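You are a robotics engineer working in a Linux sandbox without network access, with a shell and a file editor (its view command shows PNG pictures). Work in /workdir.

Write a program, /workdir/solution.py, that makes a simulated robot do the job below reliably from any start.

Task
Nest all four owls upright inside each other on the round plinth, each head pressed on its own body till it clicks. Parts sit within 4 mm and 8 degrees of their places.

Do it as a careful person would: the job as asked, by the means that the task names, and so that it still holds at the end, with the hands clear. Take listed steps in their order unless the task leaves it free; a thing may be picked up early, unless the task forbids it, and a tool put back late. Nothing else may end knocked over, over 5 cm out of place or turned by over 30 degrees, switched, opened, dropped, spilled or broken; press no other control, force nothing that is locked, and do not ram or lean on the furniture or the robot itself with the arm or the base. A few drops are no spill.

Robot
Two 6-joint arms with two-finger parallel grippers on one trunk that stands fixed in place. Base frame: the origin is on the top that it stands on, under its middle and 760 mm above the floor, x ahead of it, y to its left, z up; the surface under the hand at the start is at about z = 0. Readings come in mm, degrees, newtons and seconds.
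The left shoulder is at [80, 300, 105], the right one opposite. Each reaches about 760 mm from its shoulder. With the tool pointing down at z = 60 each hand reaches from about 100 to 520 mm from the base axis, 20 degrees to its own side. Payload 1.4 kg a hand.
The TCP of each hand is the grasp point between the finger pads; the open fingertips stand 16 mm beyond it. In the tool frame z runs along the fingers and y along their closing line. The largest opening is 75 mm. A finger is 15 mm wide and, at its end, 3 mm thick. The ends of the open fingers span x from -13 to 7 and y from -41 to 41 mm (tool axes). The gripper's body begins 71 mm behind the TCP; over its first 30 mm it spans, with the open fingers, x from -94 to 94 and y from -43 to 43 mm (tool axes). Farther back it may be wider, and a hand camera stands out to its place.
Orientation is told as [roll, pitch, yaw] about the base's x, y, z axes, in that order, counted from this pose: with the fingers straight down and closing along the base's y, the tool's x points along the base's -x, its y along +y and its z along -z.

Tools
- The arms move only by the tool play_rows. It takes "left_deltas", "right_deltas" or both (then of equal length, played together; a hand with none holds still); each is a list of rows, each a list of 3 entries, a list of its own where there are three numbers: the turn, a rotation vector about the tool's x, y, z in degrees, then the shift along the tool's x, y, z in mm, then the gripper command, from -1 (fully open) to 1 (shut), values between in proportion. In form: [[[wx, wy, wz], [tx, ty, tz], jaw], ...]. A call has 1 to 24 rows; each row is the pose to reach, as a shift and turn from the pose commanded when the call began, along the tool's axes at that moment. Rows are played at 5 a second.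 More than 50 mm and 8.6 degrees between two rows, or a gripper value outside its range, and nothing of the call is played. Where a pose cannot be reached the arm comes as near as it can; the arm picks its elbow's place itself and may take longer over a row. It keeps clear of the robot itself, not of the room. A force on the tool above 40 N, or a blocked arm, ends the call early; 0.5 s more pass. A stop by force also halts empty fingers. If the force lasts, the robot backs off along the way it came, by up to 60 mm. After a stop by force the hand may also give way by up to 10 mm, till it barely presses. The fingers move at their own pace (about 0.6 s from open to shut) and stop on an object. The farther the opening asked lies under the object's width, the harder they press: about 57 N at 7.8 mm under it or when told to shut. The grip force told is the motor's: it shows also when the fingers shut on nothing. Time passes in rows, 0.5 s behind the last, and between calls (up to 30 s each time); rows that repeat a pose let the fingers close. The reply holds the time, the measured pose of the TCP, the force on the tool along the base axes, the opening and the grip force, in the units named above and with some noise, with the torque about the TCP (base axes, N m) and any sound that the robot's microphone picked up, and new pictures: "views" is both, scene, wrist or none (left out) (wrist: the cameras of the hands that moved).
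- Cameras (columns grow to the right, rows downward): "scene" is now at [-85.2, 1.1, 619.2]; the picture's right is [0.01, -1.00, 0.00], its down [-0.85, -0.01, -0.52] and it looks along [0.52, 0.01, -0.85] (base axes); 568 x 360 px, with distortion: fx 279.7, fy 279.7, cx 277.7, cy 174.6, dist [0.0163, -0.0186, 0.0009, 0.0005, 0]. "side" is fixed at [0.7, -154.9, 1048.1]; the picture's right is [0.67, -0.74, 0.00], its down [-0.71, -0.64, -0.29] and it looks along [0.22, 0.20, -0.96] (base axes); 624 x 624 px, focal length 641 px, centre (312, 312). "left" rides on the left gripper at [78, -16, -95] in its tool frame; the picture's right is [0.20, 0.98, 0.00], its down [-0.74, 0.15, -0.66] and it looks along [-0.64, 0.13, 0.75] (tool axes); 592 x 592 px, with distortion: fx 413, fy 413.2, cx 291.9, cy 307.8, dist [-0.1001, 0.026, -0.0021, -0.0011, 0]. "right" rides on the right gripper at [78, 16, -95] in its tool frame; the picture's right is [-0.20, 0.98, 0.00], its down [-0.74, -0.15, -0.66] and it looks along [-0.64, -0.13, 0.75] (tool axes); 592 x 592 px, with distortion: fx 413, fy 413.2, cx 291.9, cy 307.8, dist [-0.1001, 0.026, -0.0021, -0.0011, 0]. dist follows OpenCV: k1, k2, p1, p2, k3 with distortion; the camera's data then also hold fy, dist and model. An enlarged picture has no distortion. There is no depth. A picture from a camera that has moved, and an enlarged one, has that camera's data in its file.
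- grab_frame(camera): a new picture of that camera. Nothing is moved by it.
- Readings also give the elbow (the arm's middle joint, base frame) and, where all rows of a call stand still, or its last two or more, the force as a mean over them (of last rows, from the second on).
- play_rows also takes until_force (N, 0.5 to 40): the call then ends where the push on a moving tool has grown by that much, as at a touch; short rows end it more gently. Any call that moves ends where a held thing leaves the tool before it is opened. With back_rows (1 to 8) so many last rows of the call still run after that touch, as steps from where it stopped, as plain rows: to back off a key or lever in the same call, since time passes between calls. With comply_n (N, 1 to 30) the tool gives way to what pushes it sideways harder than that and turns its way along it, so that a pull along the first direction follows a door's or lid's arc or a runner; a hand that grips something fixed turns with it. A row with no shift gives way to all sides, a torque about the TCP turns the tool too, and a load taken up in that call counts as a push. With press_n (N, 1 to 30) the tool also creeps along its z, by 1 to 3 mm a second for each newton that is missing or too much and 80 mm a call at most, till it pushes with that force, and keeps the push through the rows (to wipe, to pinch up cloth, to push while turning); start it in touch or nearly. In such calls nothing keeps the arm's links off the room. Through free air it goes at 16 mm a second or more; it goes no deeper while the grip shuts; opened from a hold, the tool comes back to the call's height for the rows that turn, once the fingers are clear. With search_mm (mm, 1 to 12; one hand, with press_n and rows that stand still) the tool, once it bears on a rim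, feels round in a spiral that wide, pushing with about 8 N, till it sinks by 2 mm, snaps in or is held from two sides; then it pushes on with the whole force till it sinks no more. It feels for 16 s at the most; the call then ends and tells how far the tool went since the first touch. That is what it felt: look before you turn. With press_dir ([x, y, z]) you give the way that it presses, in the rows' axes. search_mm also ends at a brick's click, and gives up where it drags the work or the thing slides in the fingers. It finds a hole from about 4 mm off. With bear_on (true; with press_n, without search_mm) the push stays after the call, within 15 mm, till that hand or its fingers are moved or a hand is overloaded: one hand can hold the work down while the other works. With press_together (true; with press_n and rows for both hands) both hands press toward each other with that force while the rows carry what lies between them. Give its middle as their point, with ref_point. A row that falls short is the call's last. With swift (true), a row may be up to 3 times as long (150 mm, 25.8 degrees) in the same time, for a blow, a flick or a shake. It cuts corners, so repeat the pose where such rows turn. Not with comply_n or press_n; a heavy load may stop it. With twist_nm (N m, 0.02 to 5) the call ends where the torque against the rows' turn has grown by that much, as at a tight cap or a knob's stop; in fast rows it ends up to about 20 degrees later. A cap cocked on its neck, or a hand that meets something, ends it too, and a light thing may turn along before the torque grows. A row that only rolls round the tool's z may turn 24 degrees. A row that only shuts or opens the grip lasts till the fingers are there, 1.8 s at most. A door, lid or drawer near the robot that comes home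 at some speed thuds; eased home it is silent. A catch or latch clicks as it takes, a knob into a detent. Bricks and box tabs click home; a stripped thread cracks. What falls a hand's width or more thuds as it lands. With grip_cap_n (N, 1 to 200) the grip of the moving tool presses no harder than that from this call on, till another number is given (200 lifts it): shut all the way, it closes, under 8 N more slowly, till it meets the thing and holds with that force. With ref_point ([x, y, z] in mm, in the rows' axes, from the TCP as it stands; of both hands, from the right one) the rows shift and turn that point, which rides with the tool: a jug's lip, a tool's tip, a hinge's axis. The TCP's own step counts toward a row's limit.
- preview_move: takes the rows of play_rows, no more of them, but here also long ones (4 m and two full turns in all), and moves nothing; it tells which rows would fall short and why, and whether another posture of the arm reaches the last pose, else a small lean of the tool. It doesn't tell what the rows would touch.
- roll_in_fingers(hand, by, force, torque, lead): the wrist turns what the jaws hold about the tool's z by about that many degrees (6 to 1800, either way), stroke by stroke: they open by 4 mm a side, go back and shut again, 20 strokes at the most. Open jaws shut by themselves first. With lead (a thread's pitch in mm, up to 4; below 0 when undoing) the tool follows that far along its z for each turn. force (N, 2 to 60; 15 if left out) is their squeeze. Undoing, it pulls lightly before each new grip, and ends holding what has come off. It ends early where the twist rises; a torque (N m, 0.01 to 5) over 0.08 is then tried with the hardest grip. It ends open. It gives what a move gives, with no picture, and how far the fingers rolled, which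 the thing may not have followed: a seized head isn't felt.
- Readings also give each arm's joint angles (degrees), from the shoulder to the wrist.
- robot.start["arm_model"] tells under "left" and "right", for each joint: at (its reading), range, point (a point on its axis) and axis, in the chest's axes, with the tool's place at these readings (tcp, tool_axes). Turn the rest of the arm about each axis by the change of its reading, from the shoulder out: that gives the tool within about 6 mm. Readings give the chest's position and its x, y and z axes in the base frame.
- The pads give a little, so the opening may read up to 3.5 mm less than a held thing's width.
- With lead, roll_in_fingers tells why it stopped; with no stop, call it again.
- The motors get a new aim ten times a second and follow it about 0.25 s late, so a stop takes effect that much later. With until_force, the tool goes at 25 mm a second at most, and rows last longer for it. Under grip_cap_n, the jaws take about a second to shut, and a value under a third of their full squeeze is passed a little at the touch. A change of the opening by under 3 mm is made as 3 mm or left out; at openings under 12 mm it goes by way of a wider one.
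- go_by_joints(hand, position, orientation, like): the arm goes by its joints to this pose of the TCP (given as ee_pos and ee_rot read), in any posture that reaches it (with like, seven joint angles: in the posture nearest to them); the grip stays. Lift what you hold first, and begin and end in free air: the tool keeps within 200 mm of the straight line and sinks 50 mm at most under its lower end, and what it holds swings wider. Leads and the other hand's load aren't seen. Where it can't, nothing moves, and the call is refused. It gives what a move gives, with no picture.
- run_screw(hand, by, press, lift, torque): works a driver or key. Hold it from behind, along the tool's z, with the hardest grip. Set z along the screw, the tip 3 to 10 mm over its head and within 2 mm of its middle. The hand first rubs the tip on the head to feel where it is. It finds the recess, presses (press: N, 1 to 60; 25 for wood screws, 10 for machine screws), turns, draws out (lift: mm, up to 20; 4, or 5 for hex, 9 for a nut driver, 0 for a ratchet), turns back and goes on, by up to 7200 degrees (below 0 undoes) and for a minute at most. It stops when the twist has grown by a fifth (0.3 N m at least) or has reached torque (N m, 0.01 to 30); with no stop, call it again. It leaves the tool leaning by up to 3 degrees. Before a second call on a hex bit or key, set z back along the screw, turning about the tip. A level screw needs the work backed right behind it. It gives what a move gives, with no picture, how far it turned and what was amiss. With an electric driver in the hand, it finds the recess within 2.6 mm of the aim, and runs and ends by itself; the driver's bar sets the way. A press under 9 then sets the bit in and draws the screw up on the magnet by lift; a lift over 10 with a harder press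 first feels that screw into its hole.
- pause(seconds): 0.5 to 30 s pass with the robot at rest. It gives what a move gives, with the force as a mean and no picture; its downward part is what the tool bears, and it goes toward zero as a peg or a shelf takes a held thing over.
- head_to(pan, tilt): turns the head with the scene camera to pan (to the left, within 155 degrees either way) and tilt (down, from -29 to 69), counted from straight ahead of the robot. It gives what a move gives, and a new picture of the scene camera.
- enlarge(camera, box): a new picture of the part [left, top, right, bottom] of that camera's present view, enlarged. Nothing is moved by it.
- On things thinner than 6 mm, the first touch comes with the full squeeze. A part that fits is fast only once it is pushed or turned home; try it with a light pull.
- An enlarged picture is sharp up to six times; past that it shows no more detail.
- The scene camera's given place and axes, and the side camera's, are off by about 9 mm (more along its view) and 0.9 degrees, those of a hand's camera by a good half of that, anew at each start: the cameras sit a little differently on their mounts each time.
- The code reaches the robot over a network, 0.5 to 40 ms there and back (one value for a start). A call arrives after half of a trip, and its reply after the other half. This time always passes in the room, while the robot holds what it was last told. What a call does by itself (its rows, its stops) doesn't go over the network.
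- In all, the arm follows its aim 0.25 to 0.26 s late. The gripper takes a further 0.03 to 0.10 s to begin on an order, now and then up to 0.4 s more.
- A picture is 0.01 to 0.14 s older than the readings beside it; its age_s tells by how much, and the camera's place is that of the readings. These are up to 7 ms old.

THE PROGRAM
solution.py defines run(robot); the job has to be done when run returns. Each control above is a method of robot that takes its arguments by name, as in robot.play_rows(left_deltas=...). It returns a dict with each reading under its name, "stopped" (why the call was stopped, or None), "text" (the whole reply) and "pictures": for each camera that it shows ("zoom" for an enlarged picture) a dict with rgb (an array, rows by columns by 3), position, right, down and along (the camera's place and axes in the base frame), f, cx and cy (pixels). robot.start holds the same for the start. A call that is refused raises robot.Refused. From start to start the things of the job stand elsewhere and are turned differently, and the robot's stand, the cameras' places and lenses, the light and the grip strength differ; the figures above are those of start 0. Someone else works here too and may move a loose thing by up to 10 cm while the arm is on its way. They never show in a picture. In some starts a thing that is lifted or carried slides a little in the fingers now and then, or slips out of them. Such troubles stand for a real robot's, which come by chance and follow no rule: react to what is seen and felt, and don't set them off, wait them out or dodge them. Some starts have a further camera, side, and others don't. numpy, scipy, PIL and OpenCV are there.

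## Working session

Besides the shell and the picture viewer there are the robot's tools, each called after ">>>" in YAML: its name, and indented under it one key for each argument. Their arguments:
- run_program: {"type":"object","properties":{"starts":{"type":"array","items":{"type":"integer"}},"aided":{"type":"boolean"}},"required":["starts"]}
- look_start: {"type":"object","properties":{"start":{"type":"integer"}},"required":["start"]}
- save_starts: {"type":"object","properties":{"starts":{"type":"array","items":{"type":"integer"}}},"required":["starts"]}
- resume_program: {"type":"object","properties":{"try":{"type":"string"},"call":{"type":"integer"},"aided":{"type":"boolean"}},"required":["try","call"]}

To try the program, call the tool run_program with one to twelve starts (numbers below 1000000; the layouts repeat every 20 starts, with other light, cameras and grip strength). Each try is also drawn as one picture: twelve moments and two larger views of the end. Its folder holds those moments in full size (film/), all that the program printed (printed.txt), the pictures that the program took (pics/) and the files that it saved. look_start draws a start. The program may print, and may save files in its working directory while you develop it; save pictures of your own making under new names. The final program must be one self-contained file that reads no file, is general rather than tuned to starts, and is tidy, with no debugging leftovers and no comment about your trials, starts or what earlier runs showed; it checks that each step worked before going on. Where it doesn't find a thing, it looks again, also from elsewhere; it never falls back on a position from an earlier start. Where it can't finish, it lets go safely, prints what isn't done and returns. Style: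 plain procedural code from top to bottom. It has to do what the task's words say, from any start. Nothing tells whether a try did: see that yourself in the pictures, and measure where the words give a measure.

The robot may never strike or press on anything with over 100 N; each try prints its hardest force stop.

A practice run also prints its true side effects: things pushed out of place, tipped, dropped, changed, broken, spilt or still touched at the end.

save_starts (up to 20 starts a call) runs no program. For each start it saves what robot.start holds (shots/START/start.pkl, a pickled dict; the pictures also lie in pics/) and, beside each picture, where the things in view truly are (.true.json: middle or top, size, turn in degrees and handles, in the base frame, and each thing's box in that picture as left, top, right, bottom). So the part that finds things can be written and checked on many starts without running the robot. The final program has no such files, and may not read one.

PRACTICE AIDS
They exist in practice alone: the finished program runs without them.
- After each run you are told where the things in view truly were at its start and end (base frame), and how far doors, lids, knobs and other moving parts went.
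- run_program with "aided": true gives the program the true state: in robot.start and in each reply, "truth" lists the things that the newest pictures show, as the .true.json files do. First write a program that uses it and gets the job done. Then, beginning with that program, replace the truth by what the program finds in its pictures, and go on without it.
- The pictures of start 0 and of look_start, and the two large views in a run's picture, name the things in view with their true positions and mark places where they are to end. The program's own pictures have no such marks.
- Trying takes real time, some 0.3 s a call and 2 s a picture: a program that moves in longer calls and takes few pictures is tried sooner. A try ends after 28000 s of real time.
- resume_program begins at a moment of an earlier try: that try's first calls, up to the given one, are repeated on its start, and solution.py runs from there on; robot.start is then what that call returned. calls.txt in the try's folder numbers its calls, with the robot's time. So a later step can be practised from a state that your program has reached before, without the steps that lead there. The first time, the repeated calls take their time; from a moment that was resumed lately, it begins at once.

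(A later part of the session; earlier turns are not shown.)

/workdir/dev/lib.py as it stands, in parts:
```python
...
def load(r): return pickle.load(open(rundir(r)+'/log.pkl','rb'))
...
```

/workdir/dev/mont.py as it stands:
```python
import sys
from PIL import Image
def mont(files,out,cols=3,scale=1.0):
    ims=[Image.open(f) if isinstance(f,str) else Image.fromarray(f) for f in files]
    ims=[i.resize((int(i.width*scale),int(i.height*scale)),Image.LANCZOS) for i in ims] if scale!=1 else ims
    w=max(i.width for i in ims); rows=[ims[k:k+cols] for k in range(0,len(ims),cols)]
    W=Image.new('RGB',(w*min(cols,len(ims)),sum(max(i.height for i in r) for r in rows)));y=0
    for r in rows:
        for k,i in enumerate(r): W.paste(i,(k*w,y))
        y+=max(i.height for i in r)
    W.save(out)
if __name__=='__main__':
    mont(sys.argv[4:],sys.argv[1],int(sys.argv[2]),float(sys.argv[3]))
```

>>> run_program:
  starts: [10,8,12,2,9,16]
  aided: true

```text
start 10: the program ran to its end; ended at 406 s after 523 calls; force stops 0; side effects: none; picture: runs/017_start10/film.png
truly, at the start (base frame, mm): large owl body middle [337.0, -407.0, 30.0], turned -45.0 degrees; medium owl body middle [181.0, -318.0, 28.0], turned -164.0 degrees; small owl body middle [311.0, -241.0, 18.0], turned -163.0 degrees; baby owl middle [196.0, -405.0, 30.0], turned -139.0 degrees; large owl head middle [192.0, 131.0, 35.0], turned -110.0 degrees; medium owl head middle [183.0, -34.0, 30.0], turned -83.0 degrees; small owl head middle [164.0, 21.0, 25.0], turned -72.0 degrees; milk jug middle [395.0, 255.0, 50.0], turned -170.0 degrees; poetry book middle [300.0, -660.0, 33.0], turned 85.0 degrees; travel book middle [300.0, -660.0, 12.0], turned 98.0 degrees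; teapot lid middle [549.0, 133.0, 129.0], turned 110.0 degrees; kettle middle [457.0, 403.0, 114.0], turned 165.0 degrees; teapot middle [550.0, 130.0, 59.0], turned 110.0 degrees; kettle lid middle [484.0, 396.0, 215.0], turned to -0.0 degrees (shut 0.0, open 82.0); kettle base middle [487.0, 395.0, 12.0], turned 165.0 degrees; water jug middle [240.0, 470.0, 105.0], turned 110.0 degrees
truly, at the end (base frame, mm): large owl body middle [250.0, -140.0, 37.0], turned 18.0 degrees; medium owl body middle [250.0, -140.0, 37.0], turned -58.0 degrees; small owl body middle [250.0, -141.0, 37.0], turned 92.0 degrees; baby owl middle [249.0, -140.0, 47.0], turned -18.0 degrees; large owl head middle [250.0, -140.0, 84.0], turned -123.0 degrees; medium owl head middle [250.0, -140.0, 75.0], turned -97.0 degrees; small owl head middle [250.0, -141.0, 66.0], turned -74.0 degrees; water jug middle [240.0, 470.0, 105.0], turned 110.0 degrees; kettle lid middle [484.0, 396.0, 215.0], turned to -0.0 degrees (shut 0.0, open 82.0); owl body board middle [249.0, -368.0, 4.0], turned -88.0 degrees; milk jug middle [395.0, 255.0, 50.0], turned -170.0 degrees; owl plinth middle [250.0, -140.0, 9.0], turned -90.0 degrees; kettle middle [457.0, 403.0, 114.0], turned 165.0 degrees; leaflet middle [568.0, -354.0, 133.0], turned -87.0 degrees; kettle base middle [487.0, 395.0, 12.0], turned 165.0 degrees; owl head board middle [173.0, 44.0, 4.0], turned -83.0 degrees
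truly, parts that move: kettle lid turns from 0 (shut) to 82 (open) degrees: -0 at the start, -0 to -0 on the way, -0 at the end; kettle switch turns from 0 (shut) to 14 (open) degrees: 0 at the start, 0 to 0 on the way, 0 at the end
All four owls are nested, and each head has clicked.

start 8: the program ran to its end; ended at 134 s after 176 calls; force stops 0; side effects: none; picture: runs/017_start8/film.png
truly, at the start (base frame, mm): large owl body middle [333.0, -385.0, 30.0], turned -33.0 degrees; medium owl body middle [155.0, -230.0, 26.0], turned -68.0 degrees; small owl body middle [278.0, -257.0, 24.0], turned 41.0 degrees; baby owl middle [207.0, -377.0, 30.0], turned -42.0 degrees; large owl head middle [211.0, 192.0, 35.0], turned -113.0 degrees; medium owl head middle [187.0, 37.0, 30.0], turned -90.0 degrees; small owl head middle [167.0, 118.0, 25.0], turned 82.0 degrees; milk jug middle [395.0, 305.0, 50.0], turned -170.0 degrees; leaflet middle [530.0, -318.0, 133.0], turned -90.0 degrees; kettle middle [457.0, 453.0, 114.0], turned 165.0 degrees; owl body board middle [250.0, -285.0, 4.0], turned -90.0 degrees; teapot lid middle [549.0, 183.0, 129.0], turned 110.0 degrees; kettle lid middle [484.0, 446.0, 215.0], turned to -0.0 degrees (shut 0.0, open 82.0); kettle base middle [487.0, 445.0, 12.0], turned 165.0 degrees; teapot middle [550.0, 180.0, 59.0], turned 110.0 degrees; water jug middle [240.0, 520.0, 105.0], turned 110.0 degrees
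truly, at the end (base frame, mm): large owl body middle [251.0, -90.0, 37.0], turned 41.0 degrees; medium owl body middle [377.0, -104.0, 20.0], turned -168.0 degrees; small owl body middle [278.0, -257.0, 24.0], turned 41.0 degrees; baby owl middle [207.0, -377.0, 30.0], turned -42.0 degrees; large owl head middle [211.0, 192.0, 35.0], turned -113.0 degrees; medium owl head middle [187.0, 37.0, 30.0], turned -90.0 degrees; small owl head middle [167.0, 118.0, 25.0], turned 82.0 degrees; owl body board middle [250.0, -285.0, 4.0], turned -90.0 degrees; milk jug middle [395.0, 305.0, 50.0], turned -170.0 degrees; water jug middle [240.0, 520.0, 105.0], turned 110.0 degrees; kettle lid middle [484.0, 446.0, 215.0], turned to -0.0 degrees (shut 0.0, open 82.0); owl plinth middle [250.0, -90.0, 9.0], turned -90.0 degrees; leaflet middle [530.0, -318.0, 133.0], turned -90.0 degrees; kettle middle [457.0, 453.0, 114.0], turned 165.0 degrees; owl head board middle [187.0, 115.0, 4.0], turned -90.0 degrees; teapot lid middle [549.0, 183.0, 129.0], turned 110.0 degrees
truly, parts that move: kettle lid turns from 0 (shut) to 82 (open) degrees: -0 at the start, -0 to -0 on the way, -0 at the end
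medium body: the left arm stopped: stopped in row 1 (left hand): the held thing left the tool; the commanded pose is now the measured one
medium body: no grip reaches the medium body
medium body: no grip reaches the medium body
medium body: no grip reaches the medium body
medium body: no grip reaches the medium body
Not done: medium body, small body, baby, small head, medium head, large head

start 12: the program ran to its end; ended at 231 s after 282 calls; force stops 1, the hardest at 43 N; side effects: none; picture: runs/017_start12/film.png
truly, at the start (base frame, mm): large owl body middle [226.0, -429.0, 32.0], turned 106.0 degrees; medium owl body middle [189.0, -302.0, 28.0], turned -106.0 degrees; small owl body middle [279.0, -304.0, 24.0], turned 3.0 degrees; baby owl middle [208.0, -205.0, 12.0], turned 0.0 degrees; large owl head middle [218.0, 168.0, 32.0], turned -132.0 degrees; medium owl head middle [192.0, -46.0, 30.0], turned 21.0 degrees; small owl head middle [153.0, 49.0, 25.0], turned 116.0 degrees; milk jug middle [395.0, 255.0, 50.0], turned -170.0 degrees; leaflet middle [578.0, -351.0, 133.0], turned -94.0 degrees; owl body board middle [257.0, -336.0, 4.0], turned -83.0 degrees; teapot lid middle [549.0, 133.0, 129.0], turned 110.0 degrees; kettle middle [457.0, 403.0, 114.0], turned 165.0 degrees; teapot middle [550.0, 130.0, 59.0], turned 110.0 degrees; kettle lid middle [484.0, 396.0, 215.0], turned to -0.0 degrees (shut 0.0, open 82.0); kettle base middle [487.0, 395.0, 12.0], turned 165.0 degrees; owl plinth middle [250.0, -140.0, 9.0], turned -90.0 degrees
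truly, at the end (base frame, mm): large owl body middle [249.0, -140.0, 37.0], turned -162.0 degrees; medium owl body middle [249.0, -141.0, 37.0], turned -31.0 degrees; small owl body middle [249.0, -140.0, 37.0], turned 47.0 degrees; baby owl middle [154.0, -234.0, 12.0], turned 42.0 degrees; large owl head middle [218.0, 168.0, 32.0], turned -132.0 degrees; medium owl head middle [192.0, -46.0, 30.0], turned 21.0 degrees; small owl head middle [153.0, 49.0, 25.0], turned 116.0 degrees; water jug middle [240.0, 470.0, 105.0], turned 110.0 degrees; owl body board middle [257.0, -335.0, 4.0], turned -83.0 degrees; kettle lid middle [484.0, 396.0, 215.0], turned to -0.0 degrees (shut 0.0, open 82.0); milk jug middle [395.0, 255.0, 50.0], turned -170.0 degrees; owl plinth middle [250.0, -140.0, 9.0], turned -90.0 degrees; kettle middle [457.0, 403.0, 114.0], turned 165.0 degrees; owl head board middle [187.0, 65.0, 4.0], turned -90.0 degrees; leaflet middle [578.0, -351.0, 133.0], turned -94.0 degrees; kettle base middle [487.0, 395.0, 12.0], turned 165.0 degrees
truly, parts that move: kettle lid turns from 0 (shut) to 82 (open) degrees: -0 at the start, -0 to -0 on the way, -0 at the end; kettle switch turns from 0 (shut) to 14 (open) degrees: 0 at the start, 0 to 0 on the way, 0 at the end
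baby: the right arm stopped: out of reach
baby: the right arm stopped: stopped in row 2 (right hand): the force on the tool passed its limit at 43 N (the readings are from after the stop); the commanded pose is now the measured one
baby: the right arm stopped: out of reach
while clearing the hands: the right arm stopped: out of reach
while clearing the hands: the right arm stopped: out of reach
while clearing the hands: the right arm stopped: out of reach
baby: the right arm stopped: out of reach
while clearing the hands: the right arm stopped: out of reach
Not done: baby, small head, medium head, large head

start 2: the program ran to its end; ended at 447 s after 596 calls; force stops 0; side effects: none; picture: runs/017_start2/film.png
truly, at the start (base frame, mm): large owl body middle [288.0, -382.0, 32.0], turned 159.0 degrees; medium owl body middle [222.0, -306.0, 28.0], turned 91.0 degrees; small owl body middle [324.0, -242.0, 24.0], turned 10.0 degrees; baby owl middle [209.0, -359.0, 30.0], turned -97.0 degrees; large owl head middle [155.0, 238.0, 31.0], turned 142.0 degrees; medium owl head middle [205.0, 18.0, 30.0], turned 144.0 degrees; small owl head middle [169.0, 142.0, 25.0], turned 12.0 degrees; milk jug middle [395.0, 305.0, 50.0], turned -170.0 degrees; leaflet middle [544.0, -309.0, 133.0], turned -89.0 degrees; kettle middle [457.0, 453.0, 114.0], turned 165.0 degrees; owl body board middle [259.0, -314.0, 4.0], turned -97.0 degrees; teapot lid middle [549.0, 183.0, 129.0], turned 110.0 degrees; kettle lid middle [484.0, 446.0, 215.0], turned to -0.0 degrees (shut 0.0, open 82.0); kettle base middle [487.0, 445.0, 12.0], turned 165.0 degrees; teapot middle [550.0, 180.0, 59.0], turned 110.0 degrees; water jug middle [240.0, 520.0,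 105.0], turned 110.0 degrees
truly, at the end (base frame, mm): large owl body middle [249.0, -90.0, 37.0], turned -147.0 degrees; medium owl body middle [249.0, -89.0, 37.0], turned 79.0 degrees; small owl body middle [250.0, -89.0, 37.0], turned 24.0 degrees; baby owl middle [249.0, -89.0, 47.0], turned -1.0 degrees; large owl head middle [249.0, -90.0, 84.0], turned 45.0 degrees; medium owl head middle [249.0, -89.0, 75.0], turned 147.0 degrees; small owl head middle [250.0, -89.0, 66.0], turned -22.0 degrees; owl body board middle [259.0, -314.0, 4.0], turned -97.0 degrees; milk jug middle [395.0, 305.0, 50.0], turned -170.0 degrees; water jug middle [240.0, 520.0, 105.0], turned 110.0 degrees; kettle lid middle [484.0, 446.0, 215.0], turned to -0.0 degrees (shut 0.0, open 82.0); kettle middle [457.0, 453.0, 114.0], turned 165.0 degrees; owl head board middle [187.0, 115.0, 4.0], turned -90.0 degrees; owl plinth middle [250.0, -90.0, 9.0], turned -90.0 degrees; leaflet middle [544.0, -309.0, 133.0], turned -89.0 degrees; teapot lid middle [549.0, 183.0, 129.0], turned 110.0 degrees
truly, parts that move: kettle lid turns from 0 (shut) to 82 (open) degrees: -0 at the start, -0 to -0 on the way, -0 at the end
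large head: no grip reaches the large head
All four owls are nested, and each head has clicked.

start 9: the program ran to its end; ended at 251 s after 300 calls; force stops 0; side effects: none; picture: runs/017_start9/film.png
truly, at the start (base frame, mm): large owl body middle [318.0, -315.0, 32.0], turned 88.0 degrees; medium owl body middle [301.0, -150.0, 28.0], turned -14.0 degrees; small owl body middle [330.0, -234.0, 24.0], turned 92.0 degrees; baby owl middle [410.0, -222.0, 12.0], turned -94.0 degrees; large owl head middle [261.0, 286.0, 32.0], turned -80.0 degrees; medium owl head middle [245.0, 44.0, 27.0], turned 89.0 degrees; small owl head middle [214.0, 192.0, 25.0], turned -58.0 degrees; milk jug middle [445.0, 355.0, 50.0], turned -170.0 degrees; owl body board middle [300.0, -235.0, 4.0], turned -90.0 degrees; leaflet middle [582.0, -283.0, 133.0], turned -89.0 degrees; teapot lid middle [599.0, 233.0, 129.0], turned 110.0 degrees; teapot middle [600.0, 230.0, 59.0], turned 110.0 degrees; kettle middle [507.0, 503.0, 114.0], turned 165.0 degrees; owl head board middle [230.0, 166.0, 4.0], turned -95.0 degrees; kettle lid middle [534.0, 496.0, 215.0], turned to -0.0 degrees (shut 0.0, open 82.0); kettle base middle [537.0, 495.0, 12.0], turned 165.0 degrees
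truly, at the end (base frame, mm): large owl body middle [428.0, -209.0, 28.0], turned -88.0 degrees; medium owl body middle [430.0, -209.0, 27.0], turned 92.0 degrees; small owl body middle [432.0, -209.0, 25.0], turned -102.0 degrees; baby owl middle [192.0, -128.0, 12.0], turned -138.0 degrees; large owl head middle [261.0, 286.0, 32.0], turned -80.0 degrees; medium owl head middle [245.0, 44.0, 27.0], turned 89.0 degrees; small owl head middle [214.0, 192.0, 25.0], turned -58.0 degrees; owl body board middle [307.0, -226.0, 4.0], turned -91.0 degrees; owl head board middle [230.0, 166.0, 4.0], turned -95.0 degrees; milk jug middle [445.0, 355.0, 50.0], turned -170.0 degrees; water jug middle [290.0, 570.0, 105.0], turned 110.0 degrees; kettle lid middle [534.0, 496.0, 215.0], turned to -0.0 degrees (shut 0.0, open 82.0); poetry book middle [350.0, -560.0, 33.0], turned 85.0 degrees; owl plinth middle [300.0, -40.0, 9.0], turned -90.0 degrees; leaflet middle [582.0, -283.0, 133.0], turned -89.0 degrees; travel book middle [350.0, -560.0, 12.0], turned 98.0 degrees
truly, parts that move: kettle lid turns from 0 (shut) to 82 (open) degrees: -0 at the start, -0 to -0 on the way, -0 at the end
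baby: the baby is not where it was
baby: the baby is not where it was
baby: the right arm stopped: stopped in row 3 (right hand): the held thing left the tool; the commanded pose is now the measured one
baby: the right arm stopped: stopped in row 1 (right hand): the held thing left the tool; the commanded pose is now the measured one
baby: the fingers did not close on the baby
Not done: baby, small head, medium head, large head

start 16: the program ran to its end; ended at 129 s after 98 calls; force stops 0; side effects: none; picture: runs/017_start16/film.png
truly, at the start (base frame, mm): large owl body middle [257.0, -140.0, 32.0], turned -77.0 degrees; medium owl body middle [274.0, 33.0, 28.0], turned -46.0 degrees; small owl body middle [408.0, -88.0, 18.0], turned -81.0 degrees; baby owl middle [261.0, -41.0, 30.0], turned 175.0 degrees; large owl head middle [212.0, 440.0, 35.0], turned -86.0 degrees; medium owl head middle [223.0, 287.0, 30.0], turned -86.0 degrees; small owl head middle [218.0, 359.0, 25.0], turned -86.0 degrees; poetry book middle [350.0, -360.0, 33.0], turned 85.0 degrees; travel book middle [350.0, -360.0, 12.0], turned 98.0 degrees; sugar bowl lid middle [530.0, 230.0, 76.0], turned 90.0 degrees; sugar bowl middle [530.0, 230.0, 33.0], turned 90.0 degrees; owl plinth middle [300.0, 160.0, 9.0], turned -90.0 degrees; owl head board middle [217.0, 365.0, 4.0], turned -86.0 degrees; teapot lid middle [599.0, 433.0, 129.0], turned 110.0 degrees; teapot middle [600.0, 430.0, 59.0], turned 110.0 degrees; milk jug middle [445.0, 555.0, 50.0], turned -170.0 degrees
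truly, at the end (base frame, mm): large owl body middle [204.0, -213.0, 24.0], turned -4.0 degrees; medium owl body middle [274.0, 33.0, 28.0], turned -46.0 degrees; small owl body middle [408.0, -88.0, 18.0], turned -81.0 degrees; baby owl middle [262.0, -41.0, 30.0], turned 175.0 degrees; large owl head middle [212.0, 440.0, 35.0], turned -86.0 degrees; medium owl head middle [223.0, 287.0, 30.0], turned -86.0 degrees; small owl head middle [218.0, 359.0, 25.0], turned -86.0 degrees; poetry book middle [350.0, -360.0, 33.0], turned 85.0 degrees; travel book middle [350.0, -360.0, 12.0], turned 98.0 degrees; owl head board middle [217.0, 365.0, 4.0], turned -86.0 degrees; owl plinth middle [300.0, 160.0, 9.0], turned -90.0 degrees; owl body board middle [304.0, -60.0, 4.0], turned -103.0 degrees; sugar bowl lid middle [530.0, 230.0, 76.0], turned 90.0 degrees; sugar bowl middle [530.0, 230.0, 33.0], turned 90.0 degrees; milk jug middle [445.0, 555.0, 50.0], turned -170.0 degrees; teapot lid middle [599.0, 433.0, 129.0], turned 110.0 degrees
large body: the right arm stopped: stopped in row 7 (right hand): the held thing left the tool; the commanded pose is now the measured one
large body: no grip reaches the large body
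large body: no grip reaches the large body
large body: no grip reaches the large body
large body: no grip reaches the large body
Not done: large body, medium body, small body, baby, small head, medium head, large head
```

```bash
cd /workdir/runs; grep -A200 '===== baby' 017_start9/trace.txt | grep -v 'thing plinth\|preview\|spot\|lead' | cut -c1-175 | head -52
```

```text
156 ===== baby 119.80
164   thing baby [393.0 -225.0 28.0] tilt 22 m 0.87 true [410.0, -222.0, 12.0] 93
166 grip right cost -0.5 lean 18 q [20.0 27.0 90.0 62.0 101.0 -10.0] [47.0 9.0 105.0 48.0 91.0 2.0] stopover None
168    again baby [391.0 -266.4 -12.4] [0.06 0.62 0.79] m 0.09
169    again wide baby [391.0 -266.4 -12.4] [0.06 0.62 0.79] m 0.09
169 TROUBLE the baby is not where it was
177   thing baby [393.0 -225.0 28.0] tilt 22 m 0.86 true [410.0, -222.0, 12.0] 93
179 grip right cost -0.5 lean 18 q [20.0 27.0 90.0 63.0 101.0 -10.0] [47.0 9.0 105.0 48.0 91.0 2.0] stopover None
181    again baby [380.6 -270.5 25.4] [0.16 0.45 0.88] m 0.09
182    again wide baby [417.0 -88.5 3.3] [0.76 -0.52 0.39] m 0.75
182 TROUBLE the baby is not where it was
190   thing baby [407.0 -69.0 27.0] tilt 12 m 0.83 true [423.0, -62.0, 12.0] 93
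192 grip right cost -0.0 lean 18 q [29.0 26.0 91.0 46.0 83.0 16.0] [47.0 9.0 105.0 48.0 91.0 2.0] stopover None
194    again baby [420.7 -61.9 3.7] [0.54 -0.53 0.66] m 0.71
196 grip right cost 4.0 lean 44 q [24.0 38.0 80.0 57.0 82.0 62.0] [46.0 -7.0 136.0 7.0 91.0 1.0] stopover None
198    again baby [421.6 -66.6 5.5] [0.88 -0.26 0.39] m 0.75
200 grip right cost 6.4 lean 54 q [21.0 49.0 64.0 68.0 67.0 26.0] [46.0 -12.0 147.0 -9.0 90.0 0.0] stopover None
202    again baby [421.2 -63.6 11.4] [0.94 -0.31 -0.12] m 0.89
204 grip right cost 32.8 lean 90 q [23.0 42.0 73.0 61.0 76.0 43.0] [72.0 -10.0 140.0 39.0 99.0 -56.0] stopover [190.4 -102.9 12.5] [-0.60 0.80 0.00]
206    again baby [420.3 -63.4 10.2] [0.94 -0.32 -0.08] m 0.92
209    follow baby [422.9 -63.7 10.2] [0.94 -0.32 -0.10] m 0.88
214    follow baby [422.3 -62.6 11.7] [0.94 -0.31 -0.12] m 0.82
217 pinch miss [-0.46 0.57 -0.85]
220    follow baby [419.0 -71.5 93.9] [0.92 -0.33 -0.22] m 0.63
220 held [-1.8 -0.4 14.8] [-1.00 -0.04 0.08] open 23.80
222 TEXT ['stopped in row 3 (right hand): the held thing left the tool; the commanded pose is now the measured one']
222 TROUBLE the right arm stopped: stopped in row 3 (right hand): the held thing left the tool; the commanded pose is now the measured one
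232   thing baby [108.0 -80.0 21.0] tilt 66 m 0.93 true [102.0, -79.0, 12.0] 93
234 grip right cost 10.1 lean -26 q [67.0 -38.0 157.0 26.0 69.0 -38.0] [71.0 20.0 111.0 71.0 104.0 -31.0] stopover [189.5 -122.8 22.0] [0.00 0.00 1.00]
236    again baby [98.6 -87.5 4.5] [0.37 -0.93 -0.05] m 0.85
238 grip right cost 12.0 lean -54 q [64.0 -33.0 158.0 26.0 63.0 -41.0] [87.0 20.0 121.0 68.0 119.0 -41.0] stopover [180.6 -130.3 22.0] [0.00 0.00 1.00]
240    again baby [100.1 -87.3 5.7] [0.36 -0.93 -0.07] m 0.91
243    follow baby [102.1 -86.8 6.8] [0.36 -0.93 -0.05] m 0.93
247    follow baby [103.2 -84.8 6.6] [0.36 -0.93 -0.07] m 0.65
250 pinch miss [0.28 0.16 0.29]
253    follow baby [103.8 -78.6 94.1] [0.06 -0.97 0.25] m 0.65
253 held [-5.9 -3.6 22.4] [0.58 0.28 -0.76] open 23.20
254 TEXT ['heard: thud']
255 TEXT ['stopped in row 1 (right hand): the held thing left the tool; the commanded pose is now the measured one']
255 TROUBLE the right arm stopped: stopped in row 1 (right hand): the held thing left the tool; the commanded pose is now the measured one
265   thing baby [187.0 -134.0 26.0] tilt 42 m 0.92 true [192.0, -128.0, 12.0] 93
267 grip right cost 1.7 lean 26 q [21.0 -32.0 155.0 33.0 64.0 44.0] [46.0 2.0 113.0 38.0 90.0 1.0] stopover None
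269    again baby [188.3 -124.6 10.3] [0.55 -0.84 -0.03] m 0.81
271 grip right cost 8.2 lean 54 q [16.0 16.0 131.0 59.0 59.0 69.0] [48.0 -14.0 146.0 -7.0 92.0 2.0] stopover None
273    again baby [188.2 -128.1 15.7] [0.57 -0.82 -0.08] m 0.90
275 grip right cost 8.3 lean 54 q [11.0 8.0 140.0 49.0 52.0 59.0] [47.0 -15.0 146.0 -5.0 92.0 1.0] stopover None
277    again baby [189.2 -127.6 12.3] [0.57 -0.82 -0.05] m 0.92
280    follow baby [191.0 -127.0 14.1] [0.58 -0.81 -0.03] m 0.97
284    follow baby [192.8 -126.7 13.3] [0.58 -0.82 -0.06] m 0.87
294 pinch miss [-12.9 -3.0 -38.3]
295 TROUBLE the fingers did not close on the baby
```

```bash
cd /workdir/runs && grep -A200 '===== medium body' 017_start8/trace.txt | grep -v 'thing plinth\|preview' | cut -c1-175 | sed -n '6,34p'; echo; grep -v 'thing plinth\|preview' 017_start16/trace.txt | cut -c1-175 | sed -n '5,22p'
```

```text
61   thing medium body [157.0 -217.0 30.0] tilt 49 m 0.86 true [155.0, -230.0, 26.0] 50
65 grip left cost 10.3 lean 54 q [87.0 26.0 107.0 -1.0 98.0 -57.0] [79.0 16.0 113.0 12.0 83.0 -9.0] stopover [133.3 -141.1 20.0] [0.00 0.00 1.00]
67    again medium body [169.5 -223.4 25.8] [-0.78 -0.00 0.62] m 0.91
96 grip left cost 43.1 lean 90 q [69.0 41.0 76.0 41.0 47.0 -92.0] [87.0 36.0 79.0 55.0 101.0 -41.0] stopover [145.7 -127.7 23.5] [-0.60 -0.80 0.00]
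98    again medium body [161.3 -225.4 23.5] [-0.77 0.01 0.64] m 0.91
120 grip left cost 35.3 lean -70 q [67.0 63.0 37.0 73.0 67.0 76.0] [48.0 13.0 111.0 36.0 88.0 -4.0] stopover [297.6 30.3 23.5] [-0.60 0.80 0.00]
122    again medium body [160.9 -220.6 26.2] [-0.77 0.01 0.64] m 0.91
125    follow medium body [160.4 -221.6 27.1] [-0.77 0.02 0.64] m 0.92
132    follow medium body [158.6 -223.8 27.9] [-0.77 0.02 0.64] m 0.86
134 pinch miss [0.1 -0.6 1.5]
137    follow medium body [155.9 -213.2 116.0] [-0.78 0.06 0.62] m 0.82
137 held [1.0 -0.1 10.7] [0.95 -0.00 -0.32] open 45.40
139 TEXT ['stopped in row 1 (left hand): the held thing left the tool; the commanded pose is now the measured one']
139 TROUBLE the left arm stopped: stopped in row 1 (left hand): the held thing left the tool; the commanded pose is now the measured one
149    spot far 1.03 paper 0 medium body [393.2 -102.2 3.3] [-0.08 0.00 -1.00] m 0.88
149    lead -0.03
150    spot far 1.01 paper 0 medium body [200.7 41.5 16.1] [-0.03 0.00 -1.00] m 0.82
150    lead -0.10
152   thing medium body [380.0 -99.0 22.0] tilt 175 m 0.88 true [377.0, -104.0, 20.0] 180
152 TROUBLE no grip reaches the medium body
157    spot far 1.03 paper 0 medium body [393.1 -102.1 3.5] [-0.07 0.00 -1.00] m 0.89
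157    lead -0.04
158    spot far 1.04 paper 0 medium body [201.5 41.7 8.1] [0.82 0.12 -0.56] m 0.82
158    lead -0.12
160   thing medium body [380.0 -99.0 22.0] tilt 176 m 0.89 true [377.0, -104.0, 20.0] 180
160 TROUBLE no grip reaches the medium body
165    spot far 1.03 paper 0 medium body [393.1 -102.1 3.4] [-0.08 -0.00 -1.00] m 0.88
165    lead -0.05
166    spot far 1.01 paper 0 medium body [200.9 41.5 15.7] [-0.03 0.00 -1.00] m 0.82

10    spot far 1.01 paper 0 plinth [293.3 154.8 3.4] [0.01 0.00 1.00] m 0.94
11    spot far 1.01 paper 0 large body [202.3 435.0 20.9] [-0.01 -0.01 -1.00] m 0.71
11    lead -0.12
12    spot far 1.00 paper 0 large body [253.0 -145.5 30.0] [0.01 0.01 1.00] m 0.95
12    lead 0.43
12   thing large body [254.0 -146.0 28.0] tilt 1 m 0.95 true [257.0, -140.0, 32.0] 0
14 grip right cost -0.5 lean 18 q [38.0 -10.0 130.0 42.0 88.0 -7.0] [63.0 50.0 48.0 64.0 91.0 3.0] stopover None
16    again large body [259.6 -135.0 33.1] [-0.03 -0.03 1.00] m 0.77
19    follow large body [258.5 -135.7 33.0] [-0.02 -0.02 1.00] m 0.89
23    follow large body [257.9 -136.2 31.5] [-0.02 -0.01 1.00] m 0.89
24 pinch miss [-0.1 -0.4 1.3]
26 TEXT ['stopped in row 7 (right hand): the held thing left the tool; the commanded pose is now the measured one']
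26 TROUBLE the right arm stopped: stopped in row 7 (right hand): the held thing left the tool; the commanded pose is now the measured one
50    spot far 1.00 paper 0 large body [207.5 445.2 21.8] [-0.00 0.00 -1.00] m 0.72
50    lead -0.11
51    spot far 1.02 paper 0 large body [211.0 -212.2 13.2] [-0.08 0.03 -1.00] m 0.75
51    lead -0.09
52   thing large body [205.0 -207.0 26.0] tilt 175 m 0.75 true [204.0, -213.0, 24.0] 180
```

```bash
cd /workdir/runs && python - <<'E'
import sys; sys.path.insert(0,'/workdir/dev')
from lib import *
for r,h,ns in (('017_start16','right',range(24,28)),('017_start8','left',range(134,141)),('017_start9','right',list(range(217,224))+list(range(250,257)))):
    calls,_=load(r); print(r)
    for n in ns:
        name,k,rep=calls[n]
        if isinstance(rep,dict) and 'clock' in rep and name=='play_rows': print(n,len(k[h+'_deltas']),'t',rep['clock'],rep[h+'_ee_pos'],'open',rep[h+'_opening'],'F',rep[h+'_grasp_force'],rep.get('heard'),(rep['stopped'] or '')[:30])
from mont import mont
mont(['017_start16/v023.jpg','017_start8/v137.jpg','017_start9/v220.jpg','017_start9/v253.jpg'],'/tmp/w/m.png',4,0.55)
E
```

```text
017_start16
24 1 t 22.9 [256.0, -137.9, 51.9] open 74.9 F 0.0 None 
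25 1 t 24.4 [256.1, -138.2, 51.6] open 56.8 F 27.5 None 
26 7 t 26.5 [255.9, -139.2, 142.6] open 41.9 F 0.1 None stopped in row 7 (right hand):
27 1 t 27.2 [255.5, -140.2, 147.9] open 25.1 F 0.0 None 
017_start8
134 1 t 87.2 [163.5, -219.9, 36.8] open 68.9 F 0.1 None 
135 1 t 89.0 [162.7, -219.8, 37.1] open 45.4 F 28.0 None 
136 7 t 90.9 [160.2, -209.5, 125.1] open 45.4 F 28.6 None 
138 10 t 93.5 [295.5, 27.1, 128.3] open 45.7 F 0.1 None 
139 3 t 94.9 [295.5, 27.5, 123.5] open 10.4 F 0.0 None stopped in row 1 (left hand): 
140 1 t 95.6 [295.6, 27.6, 123.4] open 0.0 F 21.8 None 
017_start9
217 1 t 166.6 [424.0, -66.5, 24.1] open 47.1 F 0.0 None 
218 1 t 168.3 [422.8, -65.3, 24.9] open 23.8 F 27.8 None 
219 7 t 170.2 [418.1, -74.2, 108.5] open 23.8 F 28.1 None 
221 19 t 174.8 [180.2, -115.4, 119.1] open 23.8 F 28.5 None 
222 3 t 176.1 [180.0, -113.1, 71.0] open 9.8 F 0.2 None stopped in row 3 (right hand):
223 1 t 176.8 [179.9, -113.1, 71.1] open 0.0 F 37.3 None 
250 1 t 204.9 [107.4, -96.7, 16.0] open 46.9 F 0.2 None 
251 1 t 206.6 [108.5, -96.7, 15.9] open 23.2 F 26.8 None 
252 6 t 208.4 [107.0, -97.0, 108.2] open 23.2 F 27.5 None 
254 12 t 211.6 [173.4, -129.4, 138.3] open 18.6 F 0.2 thud 
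255 4 t 212.4 [174.5, -129.5, 138.3] open 0.0 F 44.4 None stopped in row 1 (right hand):
256 1 t 213.1 [174.4, -129.4, 138.3] open 0.0 F 44.4 None 
```

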